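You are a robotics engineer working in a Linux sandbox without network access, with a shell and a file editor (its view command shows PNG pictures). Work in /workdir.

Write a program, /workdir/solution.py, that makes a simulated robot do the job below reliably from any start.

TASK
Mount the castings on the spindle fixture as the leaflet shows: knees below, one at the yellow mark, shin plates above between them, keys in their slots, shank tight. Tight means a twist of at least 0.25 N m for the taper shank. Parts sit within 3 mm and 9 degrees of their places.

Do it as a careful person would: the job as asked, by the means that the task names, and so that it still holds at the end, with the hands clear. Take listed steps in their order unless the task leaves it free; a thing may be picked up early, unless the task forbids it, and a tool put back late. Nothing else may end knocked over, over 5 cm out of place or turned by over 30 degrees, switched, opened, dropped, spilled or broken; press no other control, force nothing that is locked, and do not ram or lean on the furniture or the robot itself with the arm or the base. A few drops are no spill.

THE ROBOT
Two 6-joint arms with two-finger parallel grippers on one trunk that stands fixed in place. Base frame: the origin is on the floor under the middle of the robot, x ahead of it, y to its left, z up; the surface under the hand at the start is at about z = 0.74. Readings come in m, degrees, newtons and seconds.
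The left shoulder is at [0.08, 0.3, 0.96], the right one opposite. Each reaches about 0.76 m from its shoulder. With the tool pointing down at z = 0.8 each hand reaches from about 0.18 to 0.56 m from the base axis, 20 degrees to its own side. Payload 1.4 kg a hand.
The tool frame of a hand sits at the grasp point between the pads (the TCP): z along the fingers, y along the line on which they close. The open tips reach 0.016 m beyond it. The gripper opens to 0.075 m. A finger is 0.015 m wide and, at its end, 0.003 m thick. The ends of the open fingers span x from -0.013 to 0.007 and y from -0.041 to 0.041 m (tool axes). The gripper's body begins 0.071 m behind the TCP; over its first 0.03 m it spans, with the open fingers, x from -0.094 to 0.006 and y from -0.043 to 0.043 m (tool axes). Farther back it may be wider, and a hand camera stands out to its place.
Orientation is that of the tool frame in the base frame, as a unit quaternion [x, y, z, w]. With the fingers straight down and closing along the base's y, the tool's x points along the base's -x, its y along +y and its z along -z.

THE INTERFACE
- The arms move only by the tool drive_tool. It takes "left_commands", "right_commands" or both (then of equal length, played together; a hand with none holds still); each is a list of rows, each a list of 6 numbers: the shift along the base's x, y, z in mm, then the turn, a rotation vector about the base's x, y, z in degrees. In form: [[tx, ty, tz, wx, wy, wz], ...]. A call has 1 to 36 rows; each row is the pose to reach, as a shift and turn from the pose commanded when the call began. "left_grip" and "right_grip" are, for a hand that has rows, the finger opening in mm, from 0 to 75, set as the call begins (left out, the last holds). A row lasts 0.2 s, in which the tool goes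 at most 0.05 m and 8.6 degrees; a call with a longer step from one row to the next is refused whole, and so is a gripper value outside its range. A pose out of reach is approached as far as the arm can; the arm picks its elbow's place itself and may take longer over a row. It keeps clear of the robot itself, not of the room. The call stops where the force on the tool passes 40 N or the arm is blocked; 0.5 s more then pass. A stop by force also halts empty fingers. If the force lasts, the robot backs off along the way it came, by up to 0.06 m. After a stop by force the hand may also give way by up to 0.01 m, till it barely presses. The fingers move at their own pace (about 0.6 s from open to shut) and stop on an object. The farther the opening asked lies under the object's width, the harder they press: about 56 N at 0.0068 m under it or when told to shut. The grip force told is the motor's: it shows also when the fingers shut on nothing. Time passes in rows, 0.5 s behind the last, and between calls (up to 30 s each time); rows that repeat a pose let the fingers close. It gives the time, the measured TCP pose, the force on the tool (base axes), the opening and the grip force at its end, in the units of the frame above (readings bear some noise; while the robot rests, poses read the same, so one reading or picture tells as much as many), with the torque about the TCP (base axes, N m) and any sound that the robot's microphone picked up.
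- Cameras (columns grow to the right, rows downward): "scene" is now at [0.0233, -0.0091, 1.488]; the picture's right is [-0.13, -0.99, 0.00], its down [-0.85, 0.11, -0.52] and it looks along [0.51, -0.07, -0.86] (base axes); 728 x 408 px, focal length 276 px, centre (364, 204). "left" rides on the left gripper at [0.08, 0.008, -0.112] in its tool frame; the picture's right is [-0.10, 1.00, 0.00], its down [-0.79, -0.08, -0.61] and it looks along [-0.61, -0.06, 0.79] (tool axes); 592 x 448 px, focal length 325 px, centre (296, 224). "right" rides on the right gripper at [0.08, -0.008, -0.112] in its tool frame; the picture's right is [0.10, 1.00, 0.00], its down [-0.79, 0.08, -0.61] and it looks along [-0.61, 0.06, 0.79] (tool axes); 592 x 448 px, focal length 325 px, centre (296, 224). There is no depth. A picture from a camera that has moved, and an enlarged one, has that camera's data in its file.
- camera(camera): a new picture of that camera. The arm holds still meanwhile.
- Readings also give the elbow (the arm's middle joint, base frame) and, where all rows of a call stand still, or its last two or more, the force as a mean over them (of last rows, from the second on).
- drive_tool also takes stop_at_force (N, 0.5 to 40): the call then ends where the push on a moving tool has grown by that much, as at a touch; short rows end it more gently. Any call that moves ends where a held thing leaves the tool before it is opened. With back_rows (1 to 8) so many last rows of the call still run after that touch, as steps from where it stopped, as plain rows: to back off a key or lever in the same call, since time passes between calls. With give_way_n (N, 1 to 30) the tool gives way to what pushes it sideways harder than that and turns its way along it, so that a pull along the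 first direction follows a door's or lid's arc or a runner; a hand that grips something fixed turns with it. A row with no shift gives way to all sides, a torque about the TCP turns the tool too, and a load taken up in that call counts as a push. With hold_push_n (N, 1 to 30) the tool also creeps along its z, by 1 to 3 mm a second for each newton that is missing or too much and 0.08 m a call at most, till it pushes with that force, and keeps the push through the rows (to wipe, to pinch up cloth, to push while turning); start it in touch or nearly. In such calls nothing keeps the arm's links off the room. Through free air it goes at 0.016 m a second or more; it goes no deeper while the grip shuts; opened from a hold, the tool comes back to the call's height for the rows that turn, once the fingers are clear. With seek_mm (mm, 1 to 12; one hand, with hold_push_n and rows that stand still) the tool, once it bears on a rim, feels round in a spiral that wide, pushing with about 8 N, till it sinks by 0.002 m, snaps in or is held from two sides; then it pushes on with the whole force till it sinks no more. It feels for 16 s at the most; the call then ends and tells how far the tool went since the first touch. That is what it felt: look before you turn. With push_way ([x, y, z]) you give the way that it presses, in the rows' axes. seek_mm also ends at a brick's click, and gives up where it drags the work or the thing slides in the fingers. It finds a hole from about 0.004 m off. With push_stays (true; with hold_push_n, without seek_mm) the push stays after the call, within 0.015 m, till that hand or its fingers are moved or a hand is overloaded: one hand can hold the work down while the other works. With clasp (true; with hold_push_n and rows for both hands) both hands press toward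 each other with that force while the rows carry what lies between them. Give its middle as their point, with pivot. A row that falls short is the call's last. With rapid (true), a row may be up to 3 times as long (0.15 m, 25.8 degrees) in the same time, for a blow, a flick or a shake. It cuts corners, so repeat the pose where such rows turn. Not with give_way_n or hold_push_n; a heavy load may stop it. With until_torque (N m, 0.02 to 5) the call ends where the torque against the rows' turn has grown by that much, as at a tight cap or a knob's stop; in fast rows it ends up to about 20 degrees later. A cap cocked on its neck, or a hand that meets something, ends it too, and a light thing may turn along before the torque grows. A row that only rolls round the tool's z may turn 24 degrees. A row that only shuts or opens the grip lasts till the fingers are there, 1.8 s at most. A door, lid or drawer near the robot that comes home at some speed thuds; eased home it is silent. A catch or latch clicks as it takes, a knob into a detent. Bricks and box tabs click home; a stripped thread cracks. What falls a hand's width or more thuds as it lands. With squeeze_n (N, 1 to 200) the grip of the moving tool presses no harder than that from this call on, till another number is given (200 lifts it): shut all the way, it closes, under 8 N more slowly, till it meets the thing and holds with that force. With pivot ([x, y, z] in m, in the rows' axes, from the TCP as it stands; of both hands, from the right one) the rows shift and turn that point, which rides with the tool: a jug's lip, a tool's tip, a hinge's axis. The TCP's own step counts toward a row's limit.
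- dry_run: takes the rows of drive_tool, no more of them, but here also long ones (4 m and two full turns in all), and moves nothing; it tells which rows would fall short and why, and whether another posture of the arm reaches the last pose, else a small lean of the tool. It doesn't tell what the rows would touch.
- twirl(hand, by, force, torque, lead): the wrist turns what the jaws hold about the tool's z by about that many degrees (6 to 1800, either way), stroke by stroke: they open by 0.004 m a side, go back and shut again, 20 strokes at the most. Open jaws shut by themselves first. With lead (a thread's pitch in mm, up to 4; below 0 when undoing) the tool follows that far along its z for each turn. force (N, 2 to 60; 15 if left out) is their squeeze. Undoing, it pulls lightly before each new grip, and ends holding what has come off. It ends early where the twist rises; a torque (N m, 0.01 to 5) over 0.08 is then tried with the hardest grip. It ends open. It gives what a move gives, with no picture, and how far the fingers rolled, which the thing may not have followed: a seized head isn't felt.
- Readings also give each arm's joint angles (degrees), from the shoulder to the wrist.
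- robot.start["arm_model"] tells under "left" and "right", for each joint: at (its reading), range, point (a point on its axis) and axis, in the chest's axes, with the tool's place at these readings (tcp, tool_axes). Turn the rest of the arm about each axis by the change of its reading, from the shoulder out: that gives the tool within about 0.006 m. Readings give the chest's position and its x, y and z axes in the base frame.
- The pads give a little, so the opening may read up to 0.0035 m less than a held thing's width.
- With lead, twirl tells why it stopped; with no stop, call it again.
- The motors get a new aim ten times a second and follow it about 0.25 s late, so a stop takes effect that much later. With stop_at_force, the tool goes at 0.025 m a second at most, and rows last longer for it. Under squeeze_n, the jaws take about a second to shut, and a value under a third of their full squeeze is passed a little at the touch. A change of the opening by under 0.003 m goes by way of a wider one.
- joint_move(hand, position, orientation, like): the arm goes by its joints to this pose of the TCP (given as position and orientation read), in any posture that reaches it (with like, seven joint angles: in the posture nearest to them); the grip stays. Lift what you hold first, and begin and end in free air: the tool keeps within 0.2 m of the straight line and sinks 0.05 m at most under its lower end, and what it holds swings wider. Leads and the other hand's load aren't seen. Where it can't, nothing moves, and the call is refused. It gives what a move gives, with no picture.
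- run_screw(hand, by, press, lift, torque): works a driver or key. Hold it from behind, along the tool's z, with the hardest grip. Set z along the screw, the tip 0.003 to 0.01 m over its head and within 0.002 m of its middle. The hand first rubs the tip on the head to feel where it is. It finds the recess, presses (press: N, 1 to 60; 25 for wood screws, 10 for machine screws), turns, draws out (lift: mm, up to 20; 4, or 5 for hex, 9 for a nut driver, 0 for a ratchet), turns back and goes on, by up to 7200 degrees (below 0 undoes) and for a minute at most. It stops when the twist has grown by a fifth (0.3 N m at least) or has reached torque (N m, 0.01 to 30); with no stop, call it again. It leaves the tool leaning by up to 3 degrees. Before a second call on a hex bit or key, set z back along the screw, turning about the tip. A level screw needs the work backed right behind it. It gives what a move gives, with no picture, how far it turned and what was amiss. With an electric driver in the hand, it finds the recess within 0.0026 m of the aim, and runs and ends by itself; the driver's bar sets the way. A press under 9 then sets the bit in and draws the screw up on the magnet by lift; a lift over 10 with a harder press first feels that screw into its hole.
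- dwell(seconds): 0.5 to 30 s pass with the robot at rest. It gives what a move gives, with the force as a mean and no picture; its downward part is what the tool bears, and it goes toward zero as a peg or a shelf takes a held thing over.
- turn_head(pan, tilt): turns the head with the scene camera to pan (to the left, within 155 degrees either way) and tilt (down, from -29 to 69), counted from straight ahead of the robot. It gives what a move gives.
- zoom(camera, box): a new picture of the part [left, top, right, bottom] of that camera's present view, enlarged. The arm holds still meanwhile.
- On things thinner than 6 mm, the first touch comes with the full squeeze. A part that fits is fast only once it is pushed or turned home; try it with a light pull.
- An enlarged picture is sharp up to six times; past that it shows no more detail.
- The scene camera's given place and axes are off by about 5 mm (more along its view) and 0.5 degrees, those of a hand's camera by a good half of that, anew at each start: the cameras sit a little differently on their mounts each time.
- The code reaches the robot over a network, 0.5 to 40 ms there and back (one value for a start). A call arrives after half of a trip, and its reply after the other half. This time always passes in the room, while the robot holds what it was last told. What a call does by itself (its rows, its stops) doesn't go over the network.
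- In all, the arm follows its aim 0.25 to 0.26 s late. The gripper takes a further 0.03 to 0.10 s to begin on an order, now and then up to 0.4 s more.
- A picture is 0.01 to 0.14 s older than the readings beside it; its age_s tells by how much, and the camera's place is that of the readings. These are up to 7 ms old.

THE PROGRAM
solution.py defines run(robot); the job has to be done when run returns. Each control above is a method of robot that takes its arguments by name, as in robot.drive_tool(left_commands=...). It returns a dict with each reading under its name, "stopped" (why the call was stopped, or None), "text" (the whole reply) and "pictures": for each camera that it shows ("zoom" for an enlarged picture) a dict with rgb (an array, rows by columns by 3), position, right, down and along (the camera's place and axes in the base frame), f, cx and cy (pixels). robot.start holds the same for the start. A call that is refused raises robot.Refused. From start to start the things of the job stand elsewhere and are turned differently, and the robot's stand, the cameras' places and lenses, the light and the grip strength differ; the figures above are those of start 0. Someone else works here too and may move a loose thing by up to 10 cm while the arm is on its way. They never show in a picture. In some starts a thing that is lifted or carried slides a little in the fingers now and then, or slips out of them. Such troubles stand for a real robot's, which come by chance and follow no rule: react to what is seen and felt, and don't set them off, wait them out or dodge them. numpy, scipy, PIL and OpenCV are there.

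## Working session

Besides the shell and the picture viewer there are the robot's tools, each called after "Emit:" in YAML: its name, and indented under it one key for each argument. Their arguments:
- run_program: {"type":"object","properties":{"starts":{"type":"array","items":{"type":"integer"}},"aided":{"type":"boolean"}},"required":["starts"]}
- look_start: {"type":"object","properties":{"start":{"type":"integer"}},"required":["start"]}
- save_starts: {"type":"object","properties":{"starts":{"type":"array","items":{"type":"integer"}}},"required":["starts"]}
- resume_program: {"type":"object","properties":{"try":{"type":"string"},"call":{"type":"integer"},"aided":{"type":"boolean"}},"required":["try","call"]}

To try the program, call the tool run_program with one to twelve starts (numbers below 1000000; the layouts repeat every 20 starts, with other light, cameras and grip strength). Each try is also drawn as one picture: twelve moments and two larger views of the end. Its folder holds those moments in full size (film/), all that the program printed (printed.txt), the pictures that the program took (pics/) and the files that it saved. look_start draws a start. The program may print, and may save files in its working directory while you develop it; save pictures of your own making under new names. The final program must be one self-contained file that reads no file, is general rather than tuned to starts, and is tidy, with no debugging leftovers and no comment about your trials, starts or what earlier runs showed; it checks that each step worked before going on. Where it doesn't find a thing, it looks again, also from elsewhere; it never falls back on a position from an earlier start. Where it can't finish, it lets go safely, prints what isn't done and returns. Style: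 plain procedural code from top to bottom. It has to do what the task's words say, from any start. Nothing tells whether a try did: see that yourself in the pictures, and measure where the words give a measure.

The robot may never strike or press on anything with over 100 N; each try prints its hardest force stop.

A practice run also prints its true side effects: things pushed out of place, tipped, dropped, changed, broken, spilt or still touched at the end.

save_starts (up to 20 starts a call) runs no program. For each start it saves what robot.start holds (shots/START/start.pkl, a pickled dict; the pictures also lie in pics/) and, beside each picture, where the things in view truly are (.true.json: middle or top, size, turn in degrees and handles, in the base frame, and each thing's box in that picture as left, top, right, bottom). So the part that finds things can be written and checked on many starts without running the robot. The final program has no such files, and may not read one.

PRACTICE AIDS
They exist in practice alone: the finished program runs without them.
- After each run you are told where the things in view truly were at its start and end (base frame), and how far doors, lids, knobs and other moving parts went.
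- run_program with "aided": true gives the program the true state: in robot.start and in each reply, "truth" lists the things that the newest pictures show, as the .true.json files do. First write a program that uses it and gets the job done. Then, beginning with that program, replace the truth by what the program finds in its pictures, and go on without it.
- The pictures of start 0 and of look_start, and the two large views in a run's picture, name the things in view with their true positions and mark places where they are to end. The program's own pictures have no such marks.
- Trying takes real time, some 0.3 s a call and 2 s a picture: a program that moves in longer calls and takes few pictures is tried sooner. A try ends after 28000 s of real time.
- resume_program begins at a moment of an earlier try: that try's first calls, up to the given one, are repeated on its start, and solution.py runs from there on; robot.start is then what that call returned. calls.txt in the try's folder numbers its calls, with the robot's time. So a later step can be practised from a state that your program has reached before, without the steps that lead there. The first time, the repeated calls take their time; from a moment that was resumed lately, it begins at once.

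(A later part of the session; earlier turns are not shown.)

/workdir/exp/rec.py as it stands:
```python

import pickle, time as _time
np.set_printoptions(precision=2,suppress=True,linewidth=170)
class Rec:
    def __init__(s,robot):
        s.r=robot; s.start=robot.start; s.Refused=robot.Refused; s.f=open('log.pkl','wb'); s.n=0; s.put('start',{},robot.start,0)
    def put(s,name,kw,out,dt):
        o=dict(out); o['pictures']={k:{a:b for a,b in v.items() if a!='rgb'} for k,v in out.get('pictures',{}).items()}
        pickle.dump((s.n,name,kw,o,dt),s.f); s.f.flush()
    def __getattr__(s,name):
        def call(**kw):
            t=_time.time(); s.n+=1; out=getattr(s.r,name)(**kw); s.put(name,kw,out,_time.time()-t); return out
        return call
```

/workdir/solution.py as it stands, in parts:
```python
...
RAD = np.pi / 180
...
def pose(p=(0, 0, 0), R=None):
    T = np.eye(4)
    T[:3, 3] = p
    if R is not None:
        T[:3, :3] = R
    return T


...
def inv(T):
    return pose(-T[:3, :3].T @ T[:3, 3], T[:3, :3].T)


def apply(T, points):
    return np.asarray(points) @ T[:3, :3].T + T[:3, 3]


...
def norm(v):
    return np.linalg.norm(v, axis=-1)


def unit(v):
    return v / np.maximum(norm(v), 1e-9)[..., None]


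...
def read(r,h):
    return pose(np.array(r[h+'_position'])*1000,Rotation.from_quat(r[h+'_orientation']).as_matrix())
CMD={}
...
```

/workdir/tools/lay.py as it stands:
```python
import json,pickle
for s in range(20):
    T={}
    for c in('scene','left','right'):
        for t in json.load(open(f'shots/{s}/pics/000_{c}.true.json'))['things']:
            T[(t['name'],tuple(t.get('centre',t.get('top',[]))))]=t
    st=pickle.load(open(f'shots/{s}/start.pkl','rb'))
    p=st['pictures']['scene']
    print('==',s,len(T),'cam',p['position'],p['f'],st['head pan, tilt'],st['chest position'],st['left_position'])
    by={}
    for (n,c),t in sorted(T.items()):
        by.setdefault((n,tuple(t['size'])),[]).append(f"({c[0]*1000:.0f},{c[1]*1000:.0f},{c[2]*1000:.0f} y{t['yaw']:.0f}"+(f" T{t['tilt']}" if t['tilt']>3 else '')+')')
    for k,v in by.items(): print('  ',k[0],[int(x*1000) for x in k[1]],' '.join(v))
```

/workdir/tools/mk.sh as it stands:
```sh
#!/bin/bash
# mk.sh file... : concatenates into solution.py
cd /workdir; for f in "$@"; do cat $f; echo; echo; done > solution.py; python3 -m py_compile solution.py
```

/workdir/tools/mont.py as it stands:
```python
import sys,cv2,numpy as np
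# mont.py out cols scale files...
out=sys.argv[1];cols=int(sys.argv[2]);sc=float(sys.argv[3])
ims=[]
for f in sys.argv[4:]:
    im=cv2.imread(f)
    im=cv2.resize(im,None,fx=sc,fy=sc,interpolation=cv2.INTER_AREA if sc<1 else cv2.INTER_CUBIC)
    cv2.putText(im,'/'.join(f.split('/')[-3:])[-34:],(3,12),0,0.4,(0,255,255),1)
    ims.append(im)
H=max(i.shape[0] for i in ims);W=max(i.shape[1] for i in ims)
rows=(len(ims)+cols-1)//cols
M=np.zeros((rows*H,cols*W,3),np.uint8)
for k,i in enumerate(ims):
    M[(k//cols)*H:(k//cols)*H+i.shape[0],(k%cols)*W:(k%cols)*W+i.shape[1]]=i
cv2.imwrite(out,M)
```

View /workdir/tmp/a.png

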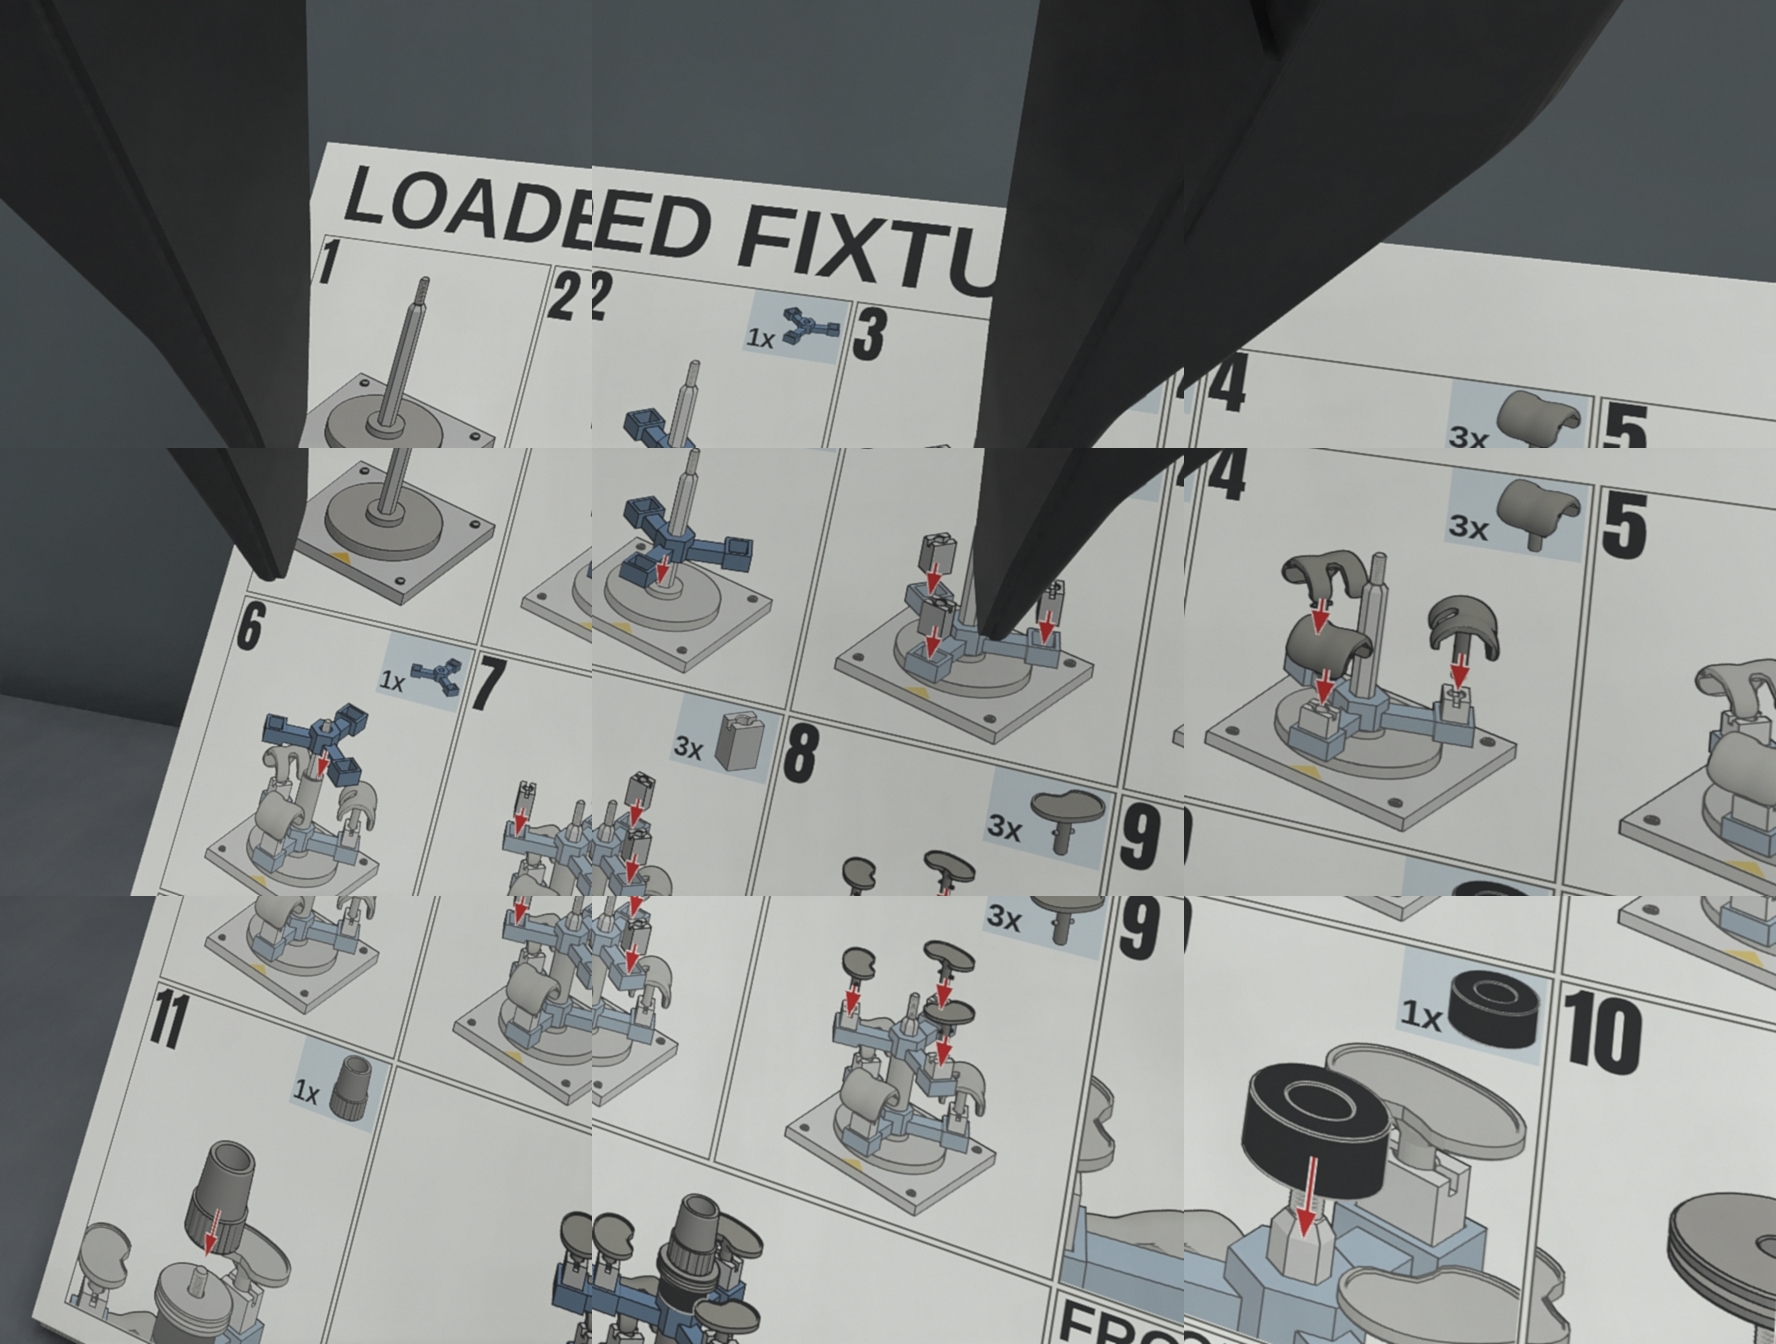

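View /workdir/tmp/b.png

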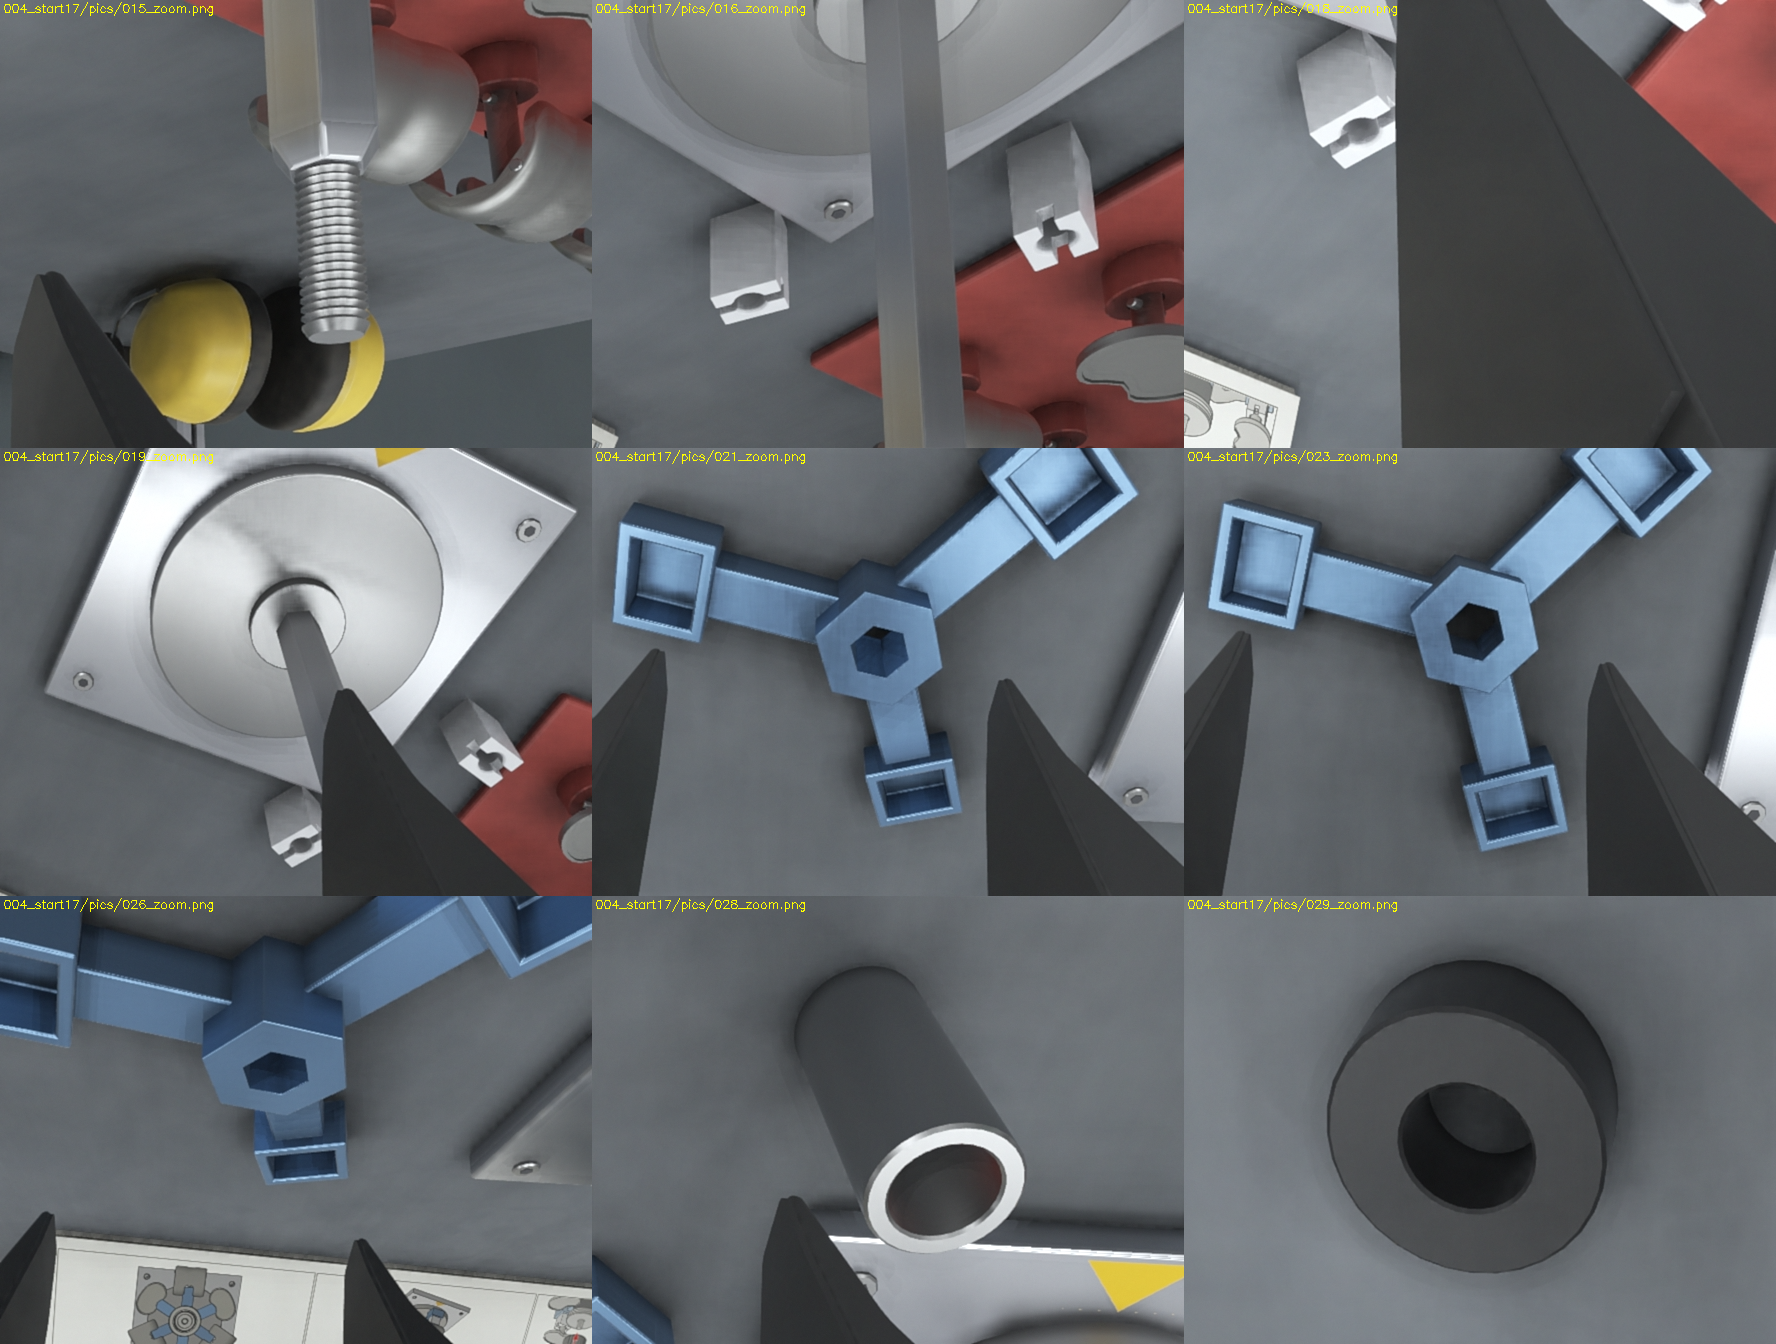

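View /workdir/tmp/c.png

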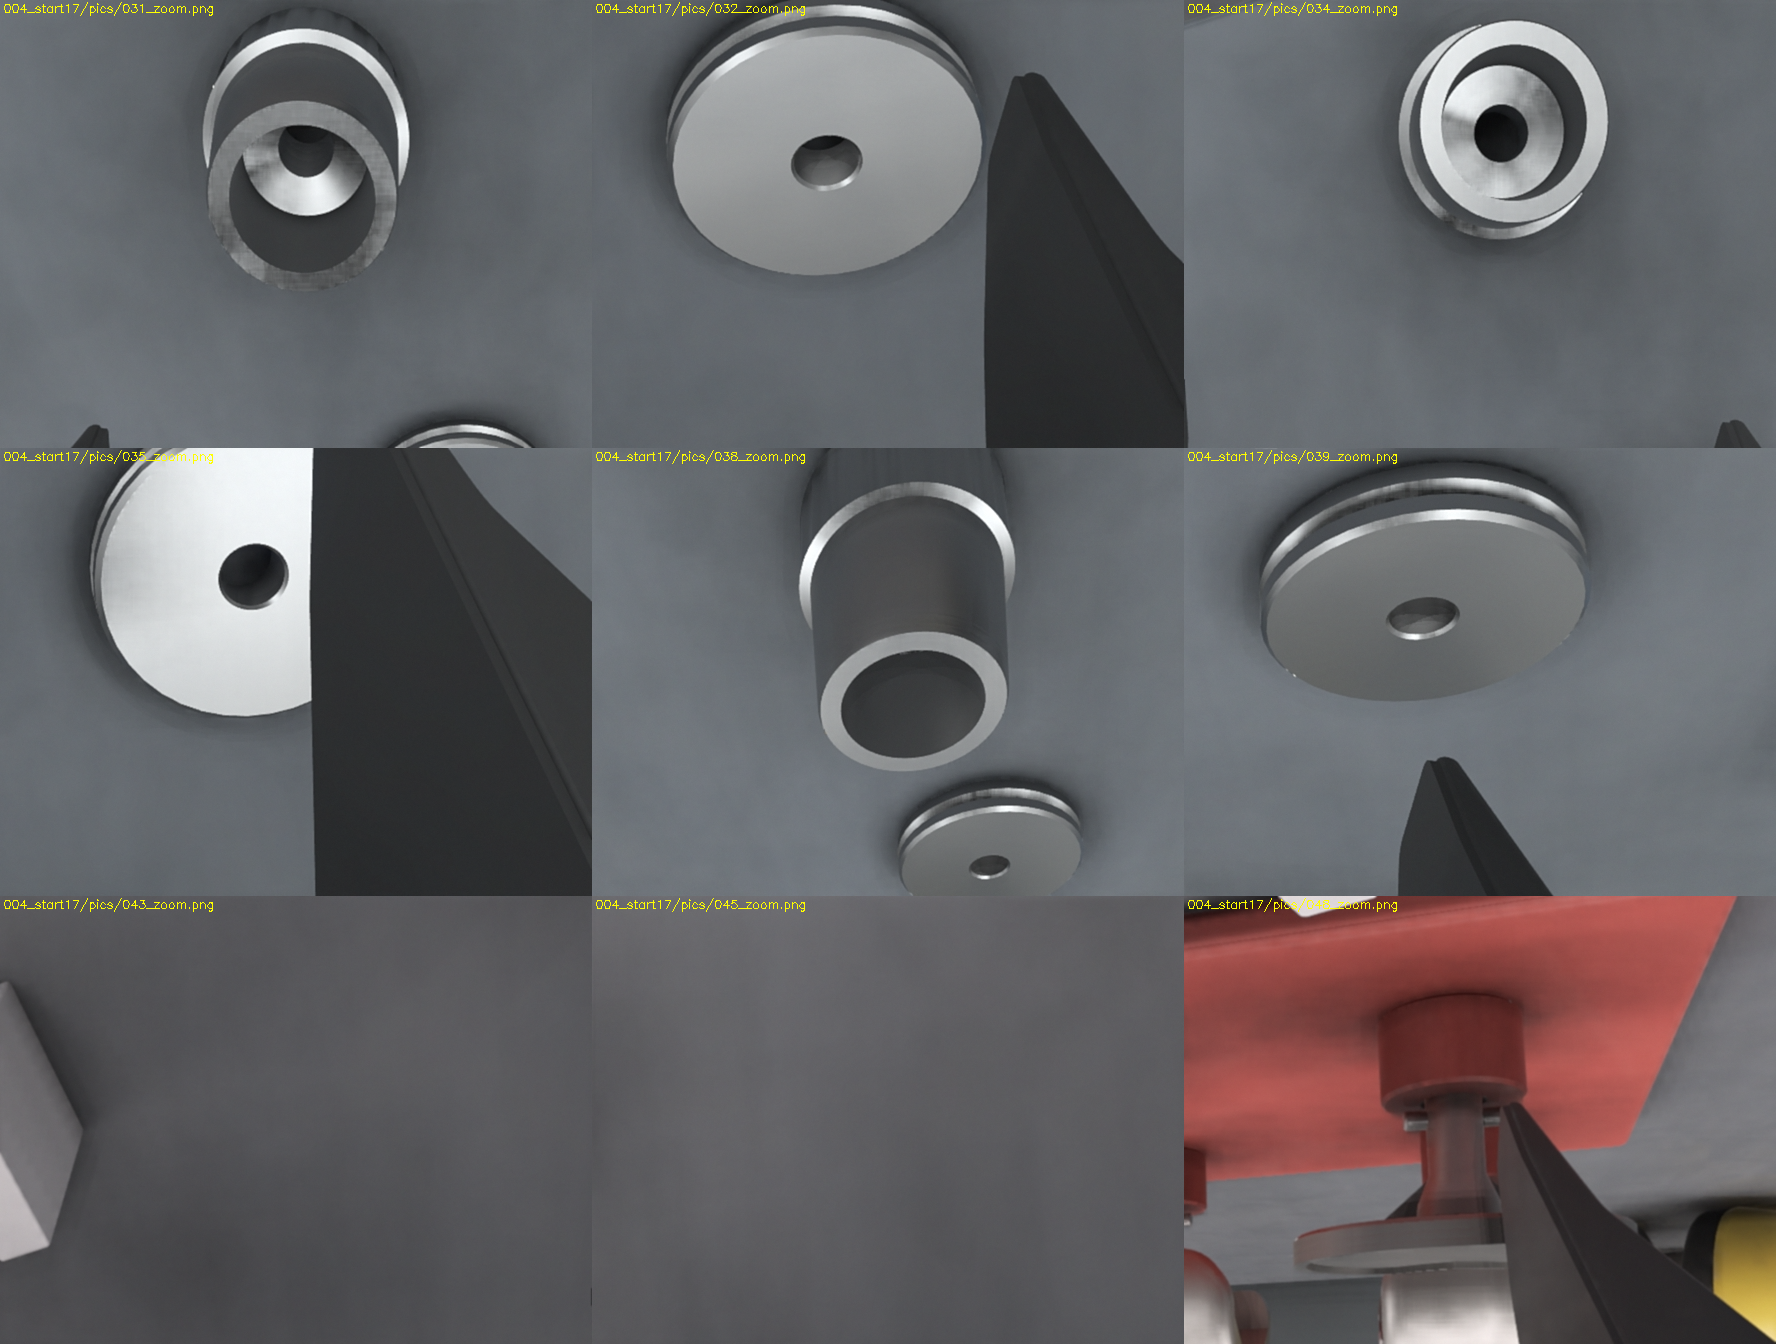

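View /workdir/tmp/d.png

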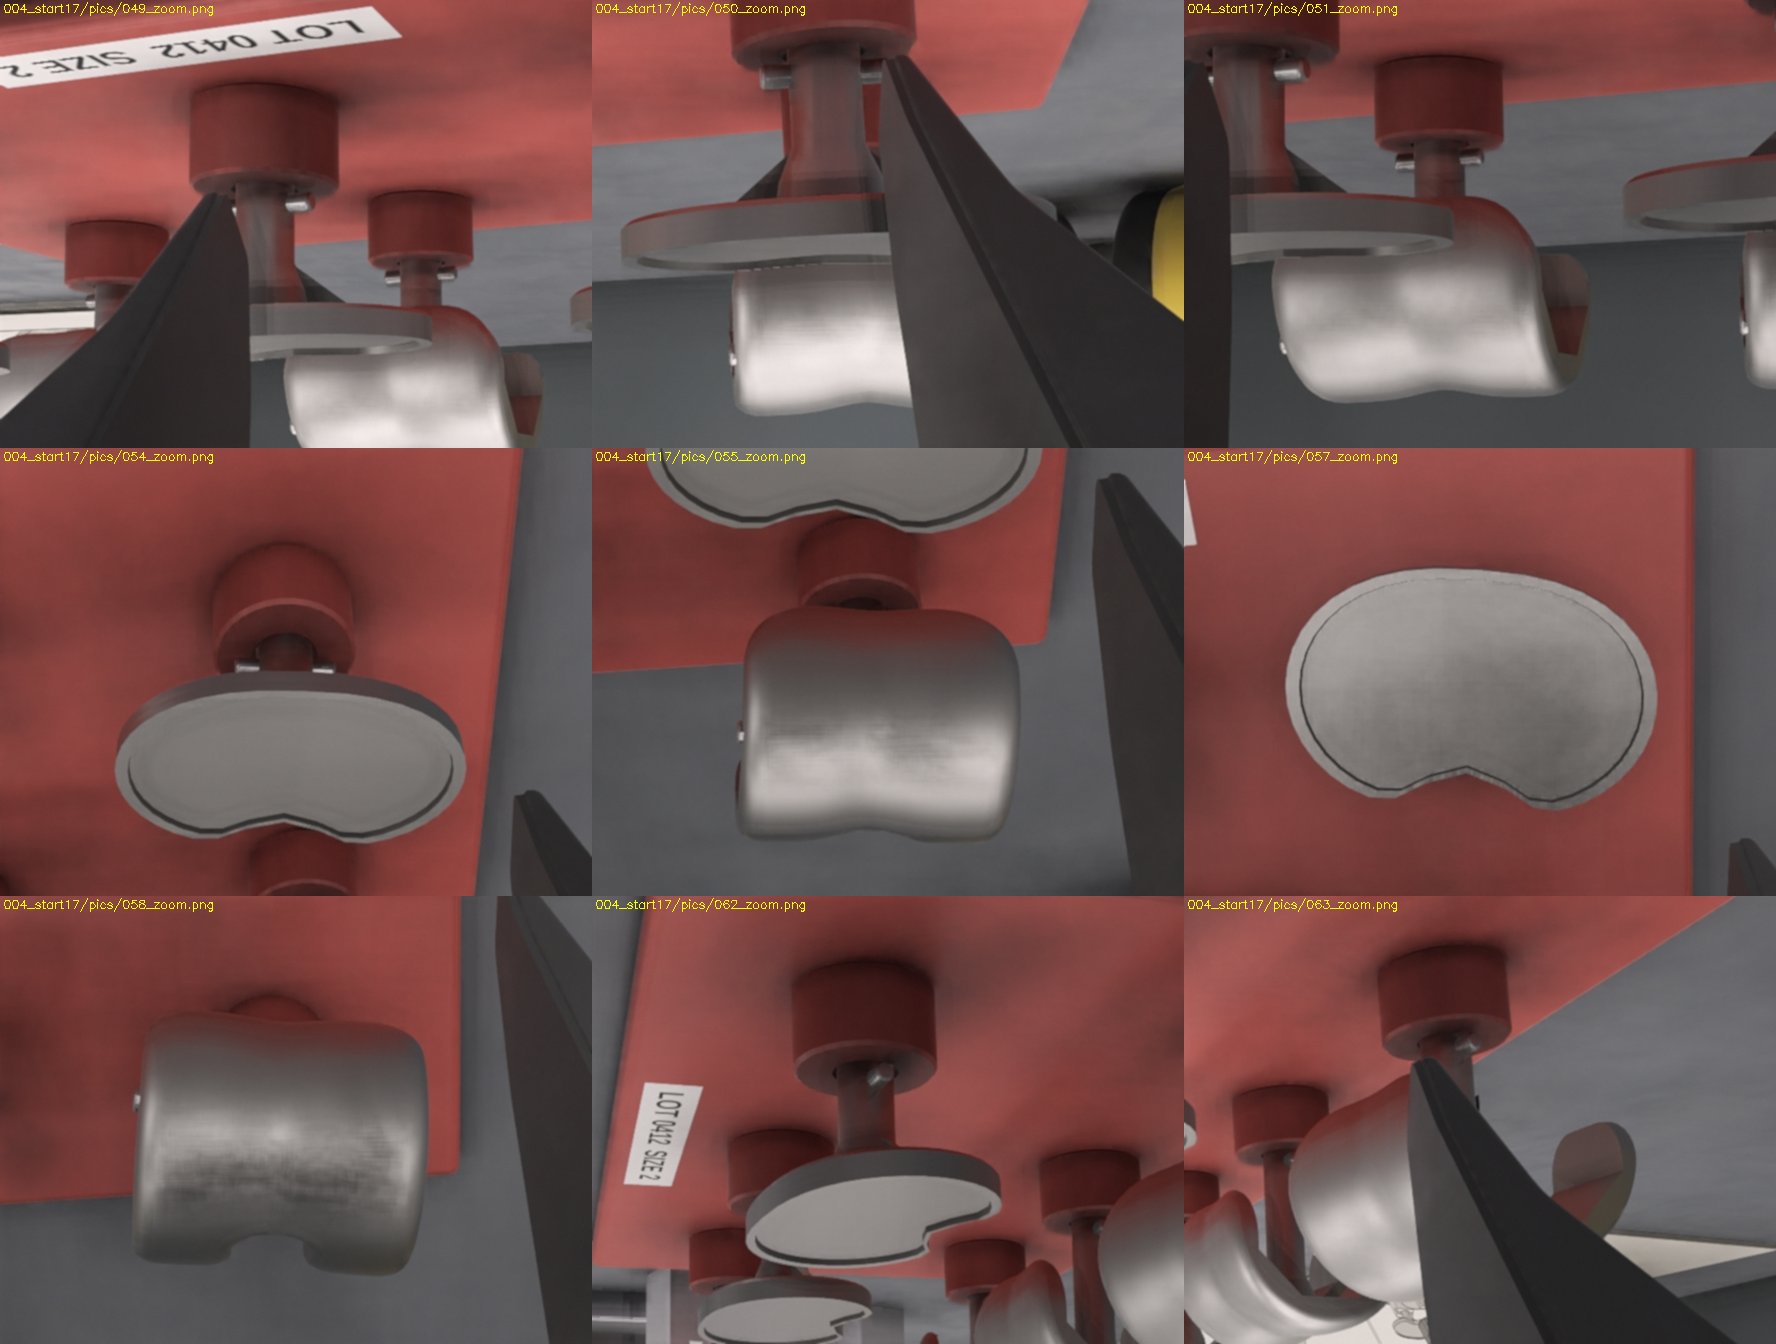

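```bash
cd /workdir
cat > src/30_mesh.py <<'E'
# ---------------------------------------------------------------- shapes

def loft(rings):
    """Triangles that join closed rings of equally many points."""
    a = np.asarray(rings, float)
    b = np.roll(a, -1, 1)
    return np.concatenate([np.stack([a[:-1], b[:-1], b[1:]], 2), np.stack([a[:-1], b[1:], a[1:]], 2)]).reshape(-1, 3, 3)


def lathe(profile, sides=32, phase=0):
    a = np.arange(sides) * 2 * np.pi / sides + phase * RAD
    return loft([np.c_[r * np.cos(a), r * np.sin(a), np.full(sides, z)] for r, z in profile])


def block(profile):
    return loft([[(x, y, z), (-x, y, z), (-x, -y, z), (x, -y, z)] for x, y, z in profile])


def box(low, high):
    x, y, z = np.subtract(high, low) / 2
    return block([(0, 0, -z), (x, y, -z), (x, y, z), (0, 0, z)]) + np.add(low, high) / 2


def solid(pieces, step=1.2):
    """A shape: its triangles, and points on its edges with the two faces that meet there."""
    faces = np.concatenate(pieces)
    normal = np.cross(faces[:, 1] - faces[:, 0], faces[:, 2] - faces[:, 0])
    real = norm(normal) > 1e-6
    faces, normal = faces[real], unit(normal[real])
    corners, index = np.unique(faces.reshape(-1, 3).round(4) + 0.0, axis=0, return_inverse=True)
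    index = index.reshape(-1, 3)
    sides = np.sort(np.stack([index, np.roll(index, -1, 1)], 2).reshape(-1, 2), 1)
    order = np.lexsort(sides.T)
    twin = np.flatnonzero((sides[order[1:]] == sides[order[:-1]]).all(1))
    one, other = normal[order[twin] // 3], normal[order[twin + 1] // 3]
    a, b = corners[sides[order[twin]].T]
    flat = (one * other).sum(1)
    sharp = flat < np.cos(38 * RAD)
    count = np.floor(norm(b - a) / step + np.random.default_rng(0).random(len(a))).astype(int) * (flat < 0.99999)
    edge = np.repeat(np.arange(len(a)), count)
    along = (np.arange(len(edge)) - (np.cumsum(count) - count)[edge] + 0.5) / count[edge]
    middle = (corners.min(0) + corners.max(0)) / 2
    return dict(faces=faces, normal=normal, corners=corners, middle=middle, radius=norm(corners - middle).max(),
                points=a[edge] + (b - a)[edge] * along[:, None], way=unit(b - a)[edge],
                one=one[edge], other=other[edge], sharp=sharp[edge])
E
cat > src/50_vision.py <<'E'
# ---------------------------------------------------------------- matching shapes to pictures

def project(view, points):
    c = apply(inv(view["T"]), points)
    return view["centre"] + view["f"] * c[..., :2] / np.maximum(c[..., 2:], 1)


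def inside(view, pixels, margin=3):
    return ((pixels > margin) & (pixels < np.array(view["rgb"].shape[1::-1]) - 1 - margin)).all(-1)


def hidden(eye, points, things):
    """Which points lie behind one of the things, each a shape and its pose."""
    out = np.zeros(len(points), bool)
    for shape, T in things:
        e = apply(inv(T), eye)
        rays, to_middle = (points - eye) @ T[:3, :3], shape["middle"] - e
        reach = norm(rays)
        ahead = np.clip(rays @ to_middle / reach, 0, reach)
        near = np.flatnonzero(~out & (norm(rays * (ahead / reach)[:, None] - to_middle) < shape["radius"]))
        if len(near):
            faces = shape["faces"] - e
            cones = np.linalg.inv(faces[(faces[:, 0] * shape["normal"]).sum(1) < -0.01]).astype("f4")
            rays = (rays * (1 - 0.7 / reach)[:, None])[near].astype("f4")
            a, b, c = (rays @ cones[:, :, k].T for k in range(3))
            out[near] = ((np.minimum(np.minimum(a, b), c) > 1e-4) & (a + b + c > 1)).any(1)
    return out


def outline(view, things, others=(), most=700):
    """Points and directions of those edges of the things that show in the view."""
    eye, points, ways = view["T"][:3, 3], [], []
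    for shape, T in things:
        rays = apply(inv(T), eye) - shape["points"]
        one, other = np.einsum("ij,ij->i", rays, shape["one"]) > 0, np.einsum("ij,ij->i", rays, shape["other"]) > 0
        shows = (one != other) | (shape["sharp"] & one)
        points.append(apply(T, shape["points"][shows]))
        ways.append(shape["way"][shows] @ T[:3, :3].T)
    points, ways = np.concatenate(points), np.concatenate(ways)
    keep = np.flatnonzero(inside(view, project(view, points)) & (abs((unit(points - eye) * ways).sum(1)) < 0.97))
    keep = np.random.default_rng(0).permutation(keep)[:most * 2]
    keep = keep[~hidden(eye, points[keep], [*things, *others])][:most]
    return points[keep], ways[keep]


def across(view, points, ways):
    """Pixels of edge points, and the unit normals of their edges in the picture."""
    pixels = project(view, points)
    return pixels, unit(project(view, points + 0.1 * ways) - pixels)[..., ::-1] * (1, -1)


def reduced(view, level):
    """The view at half its size for each level, with its gradients."""
    if level not in view["levels"]:
        rgb = np.sqrt(view["rgb"].astype("f4") + 10) * 21
        for _ in range(level):
            rgb = cv2.pyrDown(rgb)
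        rgb = cv2.GaussianBlur(rgb, (0, 0), 0.5 if level else 0.9)
        gx, gy = cv2.Scharr(rgb, -1, 1, 0) / 32, cv2.Scharr(rgb, -1, 0, 1) / 32
        best = (gx ** 2 + gy ** 2).argmax(2)[..., None]
        slope = np.concatenate([np.take_along_axis(g, best, 2) for g in (gx, gy)], 2)
        view["levels"][level] = dict(rgb=rgb, slope=slope, f=view["f"] / 2 ** level, centre=view["centre"] / 2 ** level)
    view["levels"][level]["T"] = view["T"]
    return view["levels"][level]


def level_for(view, point, mm_a_pixel):
    return int(np.clip(np.round(np.log2(mm_a_pixel * view["f"] / norm(point - view["T"][:3, 3]))), 0, 3))


def edge_offsets(view, pixels, normals, span):
    """How far along each normal the picture has edges, and how clear these are."""
    steps = np.arange(-span - 3, span + 4)
    at = (pixels[:, None] + normals[:, None] * steps[:, None]).astype("f4")
    tangent = (normals[:, None, ::-1] * (1.5, -1.5)).astype("f4")
    g = sum(cv2.remap(view["slope"], at + k * tangent, None, cv2.INTER_LINEAR) for k in (-1, 0, 1)) / 3
    m = abs((g * normals[:, None]).sum(2))
    left, mid, right = m[:, 2:-4], m[:, 3:-3], m[:, 4:-2]
    rise = np.maximum(mid - np.minimum(m[:, :-6], m[:, 6:]) - 0.3, 0)
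    peak = (mid > left) & (mid >= right) & (mid > 0.92 * norm(g[:, 3:-3]))
    offsets = steps[3:-3] + peak * 0.5 * (right - left) / np.maximum(2 * mid - left - right, 1e-6)
    return offsets, peak * rise / (rise + 0.8)
E
cat > tools/dev.py <<'E'
import glob,pickle,sys,os,time
os.chdir('/workdir')
for f in sorted(glob.glob('src/*.py')): exec(compile(open(f).read(),f,'exec'))
np.set_printoptions(precision=2,suppress=True,linewidth=170)
def rundir(n): return glob.glob(f'runs/{int(n):03d}_*')[0]
def loadlog(n):
    d=rundir(n); f=open(d+'/log.pkl','rb'); L=[]
    try:
        while 1: L.append(pickle.load(f))
    except Exception: pass
    files=sorted([x for x in glob.glob(d+'/pics/*.png')],key=lambda x:int(os.path.basename(x).split('_')[0]))
    first=int(os.path.basename(files[0]).split('_')[0]) if L[0][3]['pictures'] else -1
    for k,p in L[0][3]['pictures'].items(): p['file']=d+f'/pics/{first:03d}_{k}.png'
    files=[x for x in files if int(os.path.basename(x).split('_')[0])!=first]
    for e in L[1:]:
        for k,p in e[3]['pictures'].items(): p['file']=files.pop(0) if files else None
    return L
def mkview(p):
    return dict(rgb=cv2.imread(p['file'])[:,:,::-1].copy() if 'rgb' not in p else p['rgb'],f=p['f'],centre=np.array([p['cx'],p['cy']])-0.5,levels={},
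       T=pose(np.array(p['position'])*1000,Rotation.from_matrix(np.array([p['right'],p['down'],p['along']]).T).as_matrix()))
def rd(r,h): return pose(np.array(r[h+'_position'])*1000,Rotation.from_quat(r[h+'_orientation']).as_matrix())
def views(n):
    V={}
    for k,name,kw,r,dt in loadlog(n):
        for c,p in r['pictures'].items():
            v=mkview(p); v['reply']=r; v['cam']=kw.get('camera',c); i=int(os.path.basename(p['file']).split('_')[0]); V[i if k else c]=v
    return V
def draw(v,things,others=(),crop=None,size=440,col=(0,255,0),text=None):
    P,W=outline(v,things,others,3000); px=project(v,P); im=v['rgb'][:,:,::-1]
    if crop and len(px):
        c=(px.min(0)+px.max(0))/2; h=(px.max(0)-px.min(0)).max()/2*crop; s=size/2/h
        im=cv2.warpAffine(im,np.array([[s,0,size/2-s*c[0]],[0,s,size/2-s*c[1]]]),(size,size),flags=cv2.INTER_CUBIC); px=(px-c)*s+size/2
    im=im.copy()
    for u,w in px.round().astype(int):
        if 0<=w<im.shape[0] and 0<=u<im.shape[1]: im[w,u]=col
    if text: cv2.putText(im,text,(3,14),0,0.5,(0,255,255),1)
    return im
def sheet(ims,cols,out='tmp/a.png'):
    H=max(i.shape[0] for i in ims);W=max(i.shape[1] for i in ims);cols=min(cols,len(ims));rows=(len(ims)+cols-1)//cols
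    M=np.zeros((rows*H,cols*W,3),np.uint8)
    for k,i in enumerate(ims): M[(k//cols)*H:(k//cols)*H+i.shape[0],(k%cols)*W:(k%cols)*W+i.shape[1]]=i
    cv2.imwrite(out,M)
def back(v,px,z):
    d=v['T'][:3,:3]@np.r_[(np.array(px)-v['centre'])/v['f'],1]; o=v['T'][:3,3]; return o+d*(z-o[2])/d[2]
E
cat > tmp/t.py <<'E'
exec(open('/workdir/tools/dev.py').read())
V=views(4)
im=cv2.resize(V[68]['rgb'][:,120:600,::-1],None,fx=2.5,fy=2.5,interpolation=cv2.INTER_CUBIC); cv2.imwrite('tmp/a.png',im)
for i in (15,19,31,32,68):
  print(i,V[i]['f'],V[i]['centre'],[ (t['name'],t.get('centre',t.get('top')),t['size']) for t in V[i]['reply']['truth'] if t['name'].split()[-1] not in('bush','plate','casting','deck','tube')])
print(loadlog(4)[-1][3]['pictures']['zoom']['right'].tolist())
E
python3 tmp/t.py
```

```text
15 1325.3 [-293.5  415.3] [('collar', [0.301, -0.307, 0.751], [0.042, 0.042, 0.022])]
19 796.6 [138.9 326.7] [('collar', [0.301, -0.307, 0.751], [0.042, 0.042, 0.022])]
31 916.0 [345.8 565.8] [('collar', [0.301, -0.307, 0.751], [0.042, 0.042, 0.022])]
32 1498.4 [ 49.4 235.5] [('collar', [0.301, -0.307, 0.751], [0.042, 0.042, 0.022])]
68 1554.4 [102.  539.9] [('collar', [0.301, -0.307, 0.751], [0.042, 0.042, 0.022])]
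[0.0921, -0.9957, 0.0]
```

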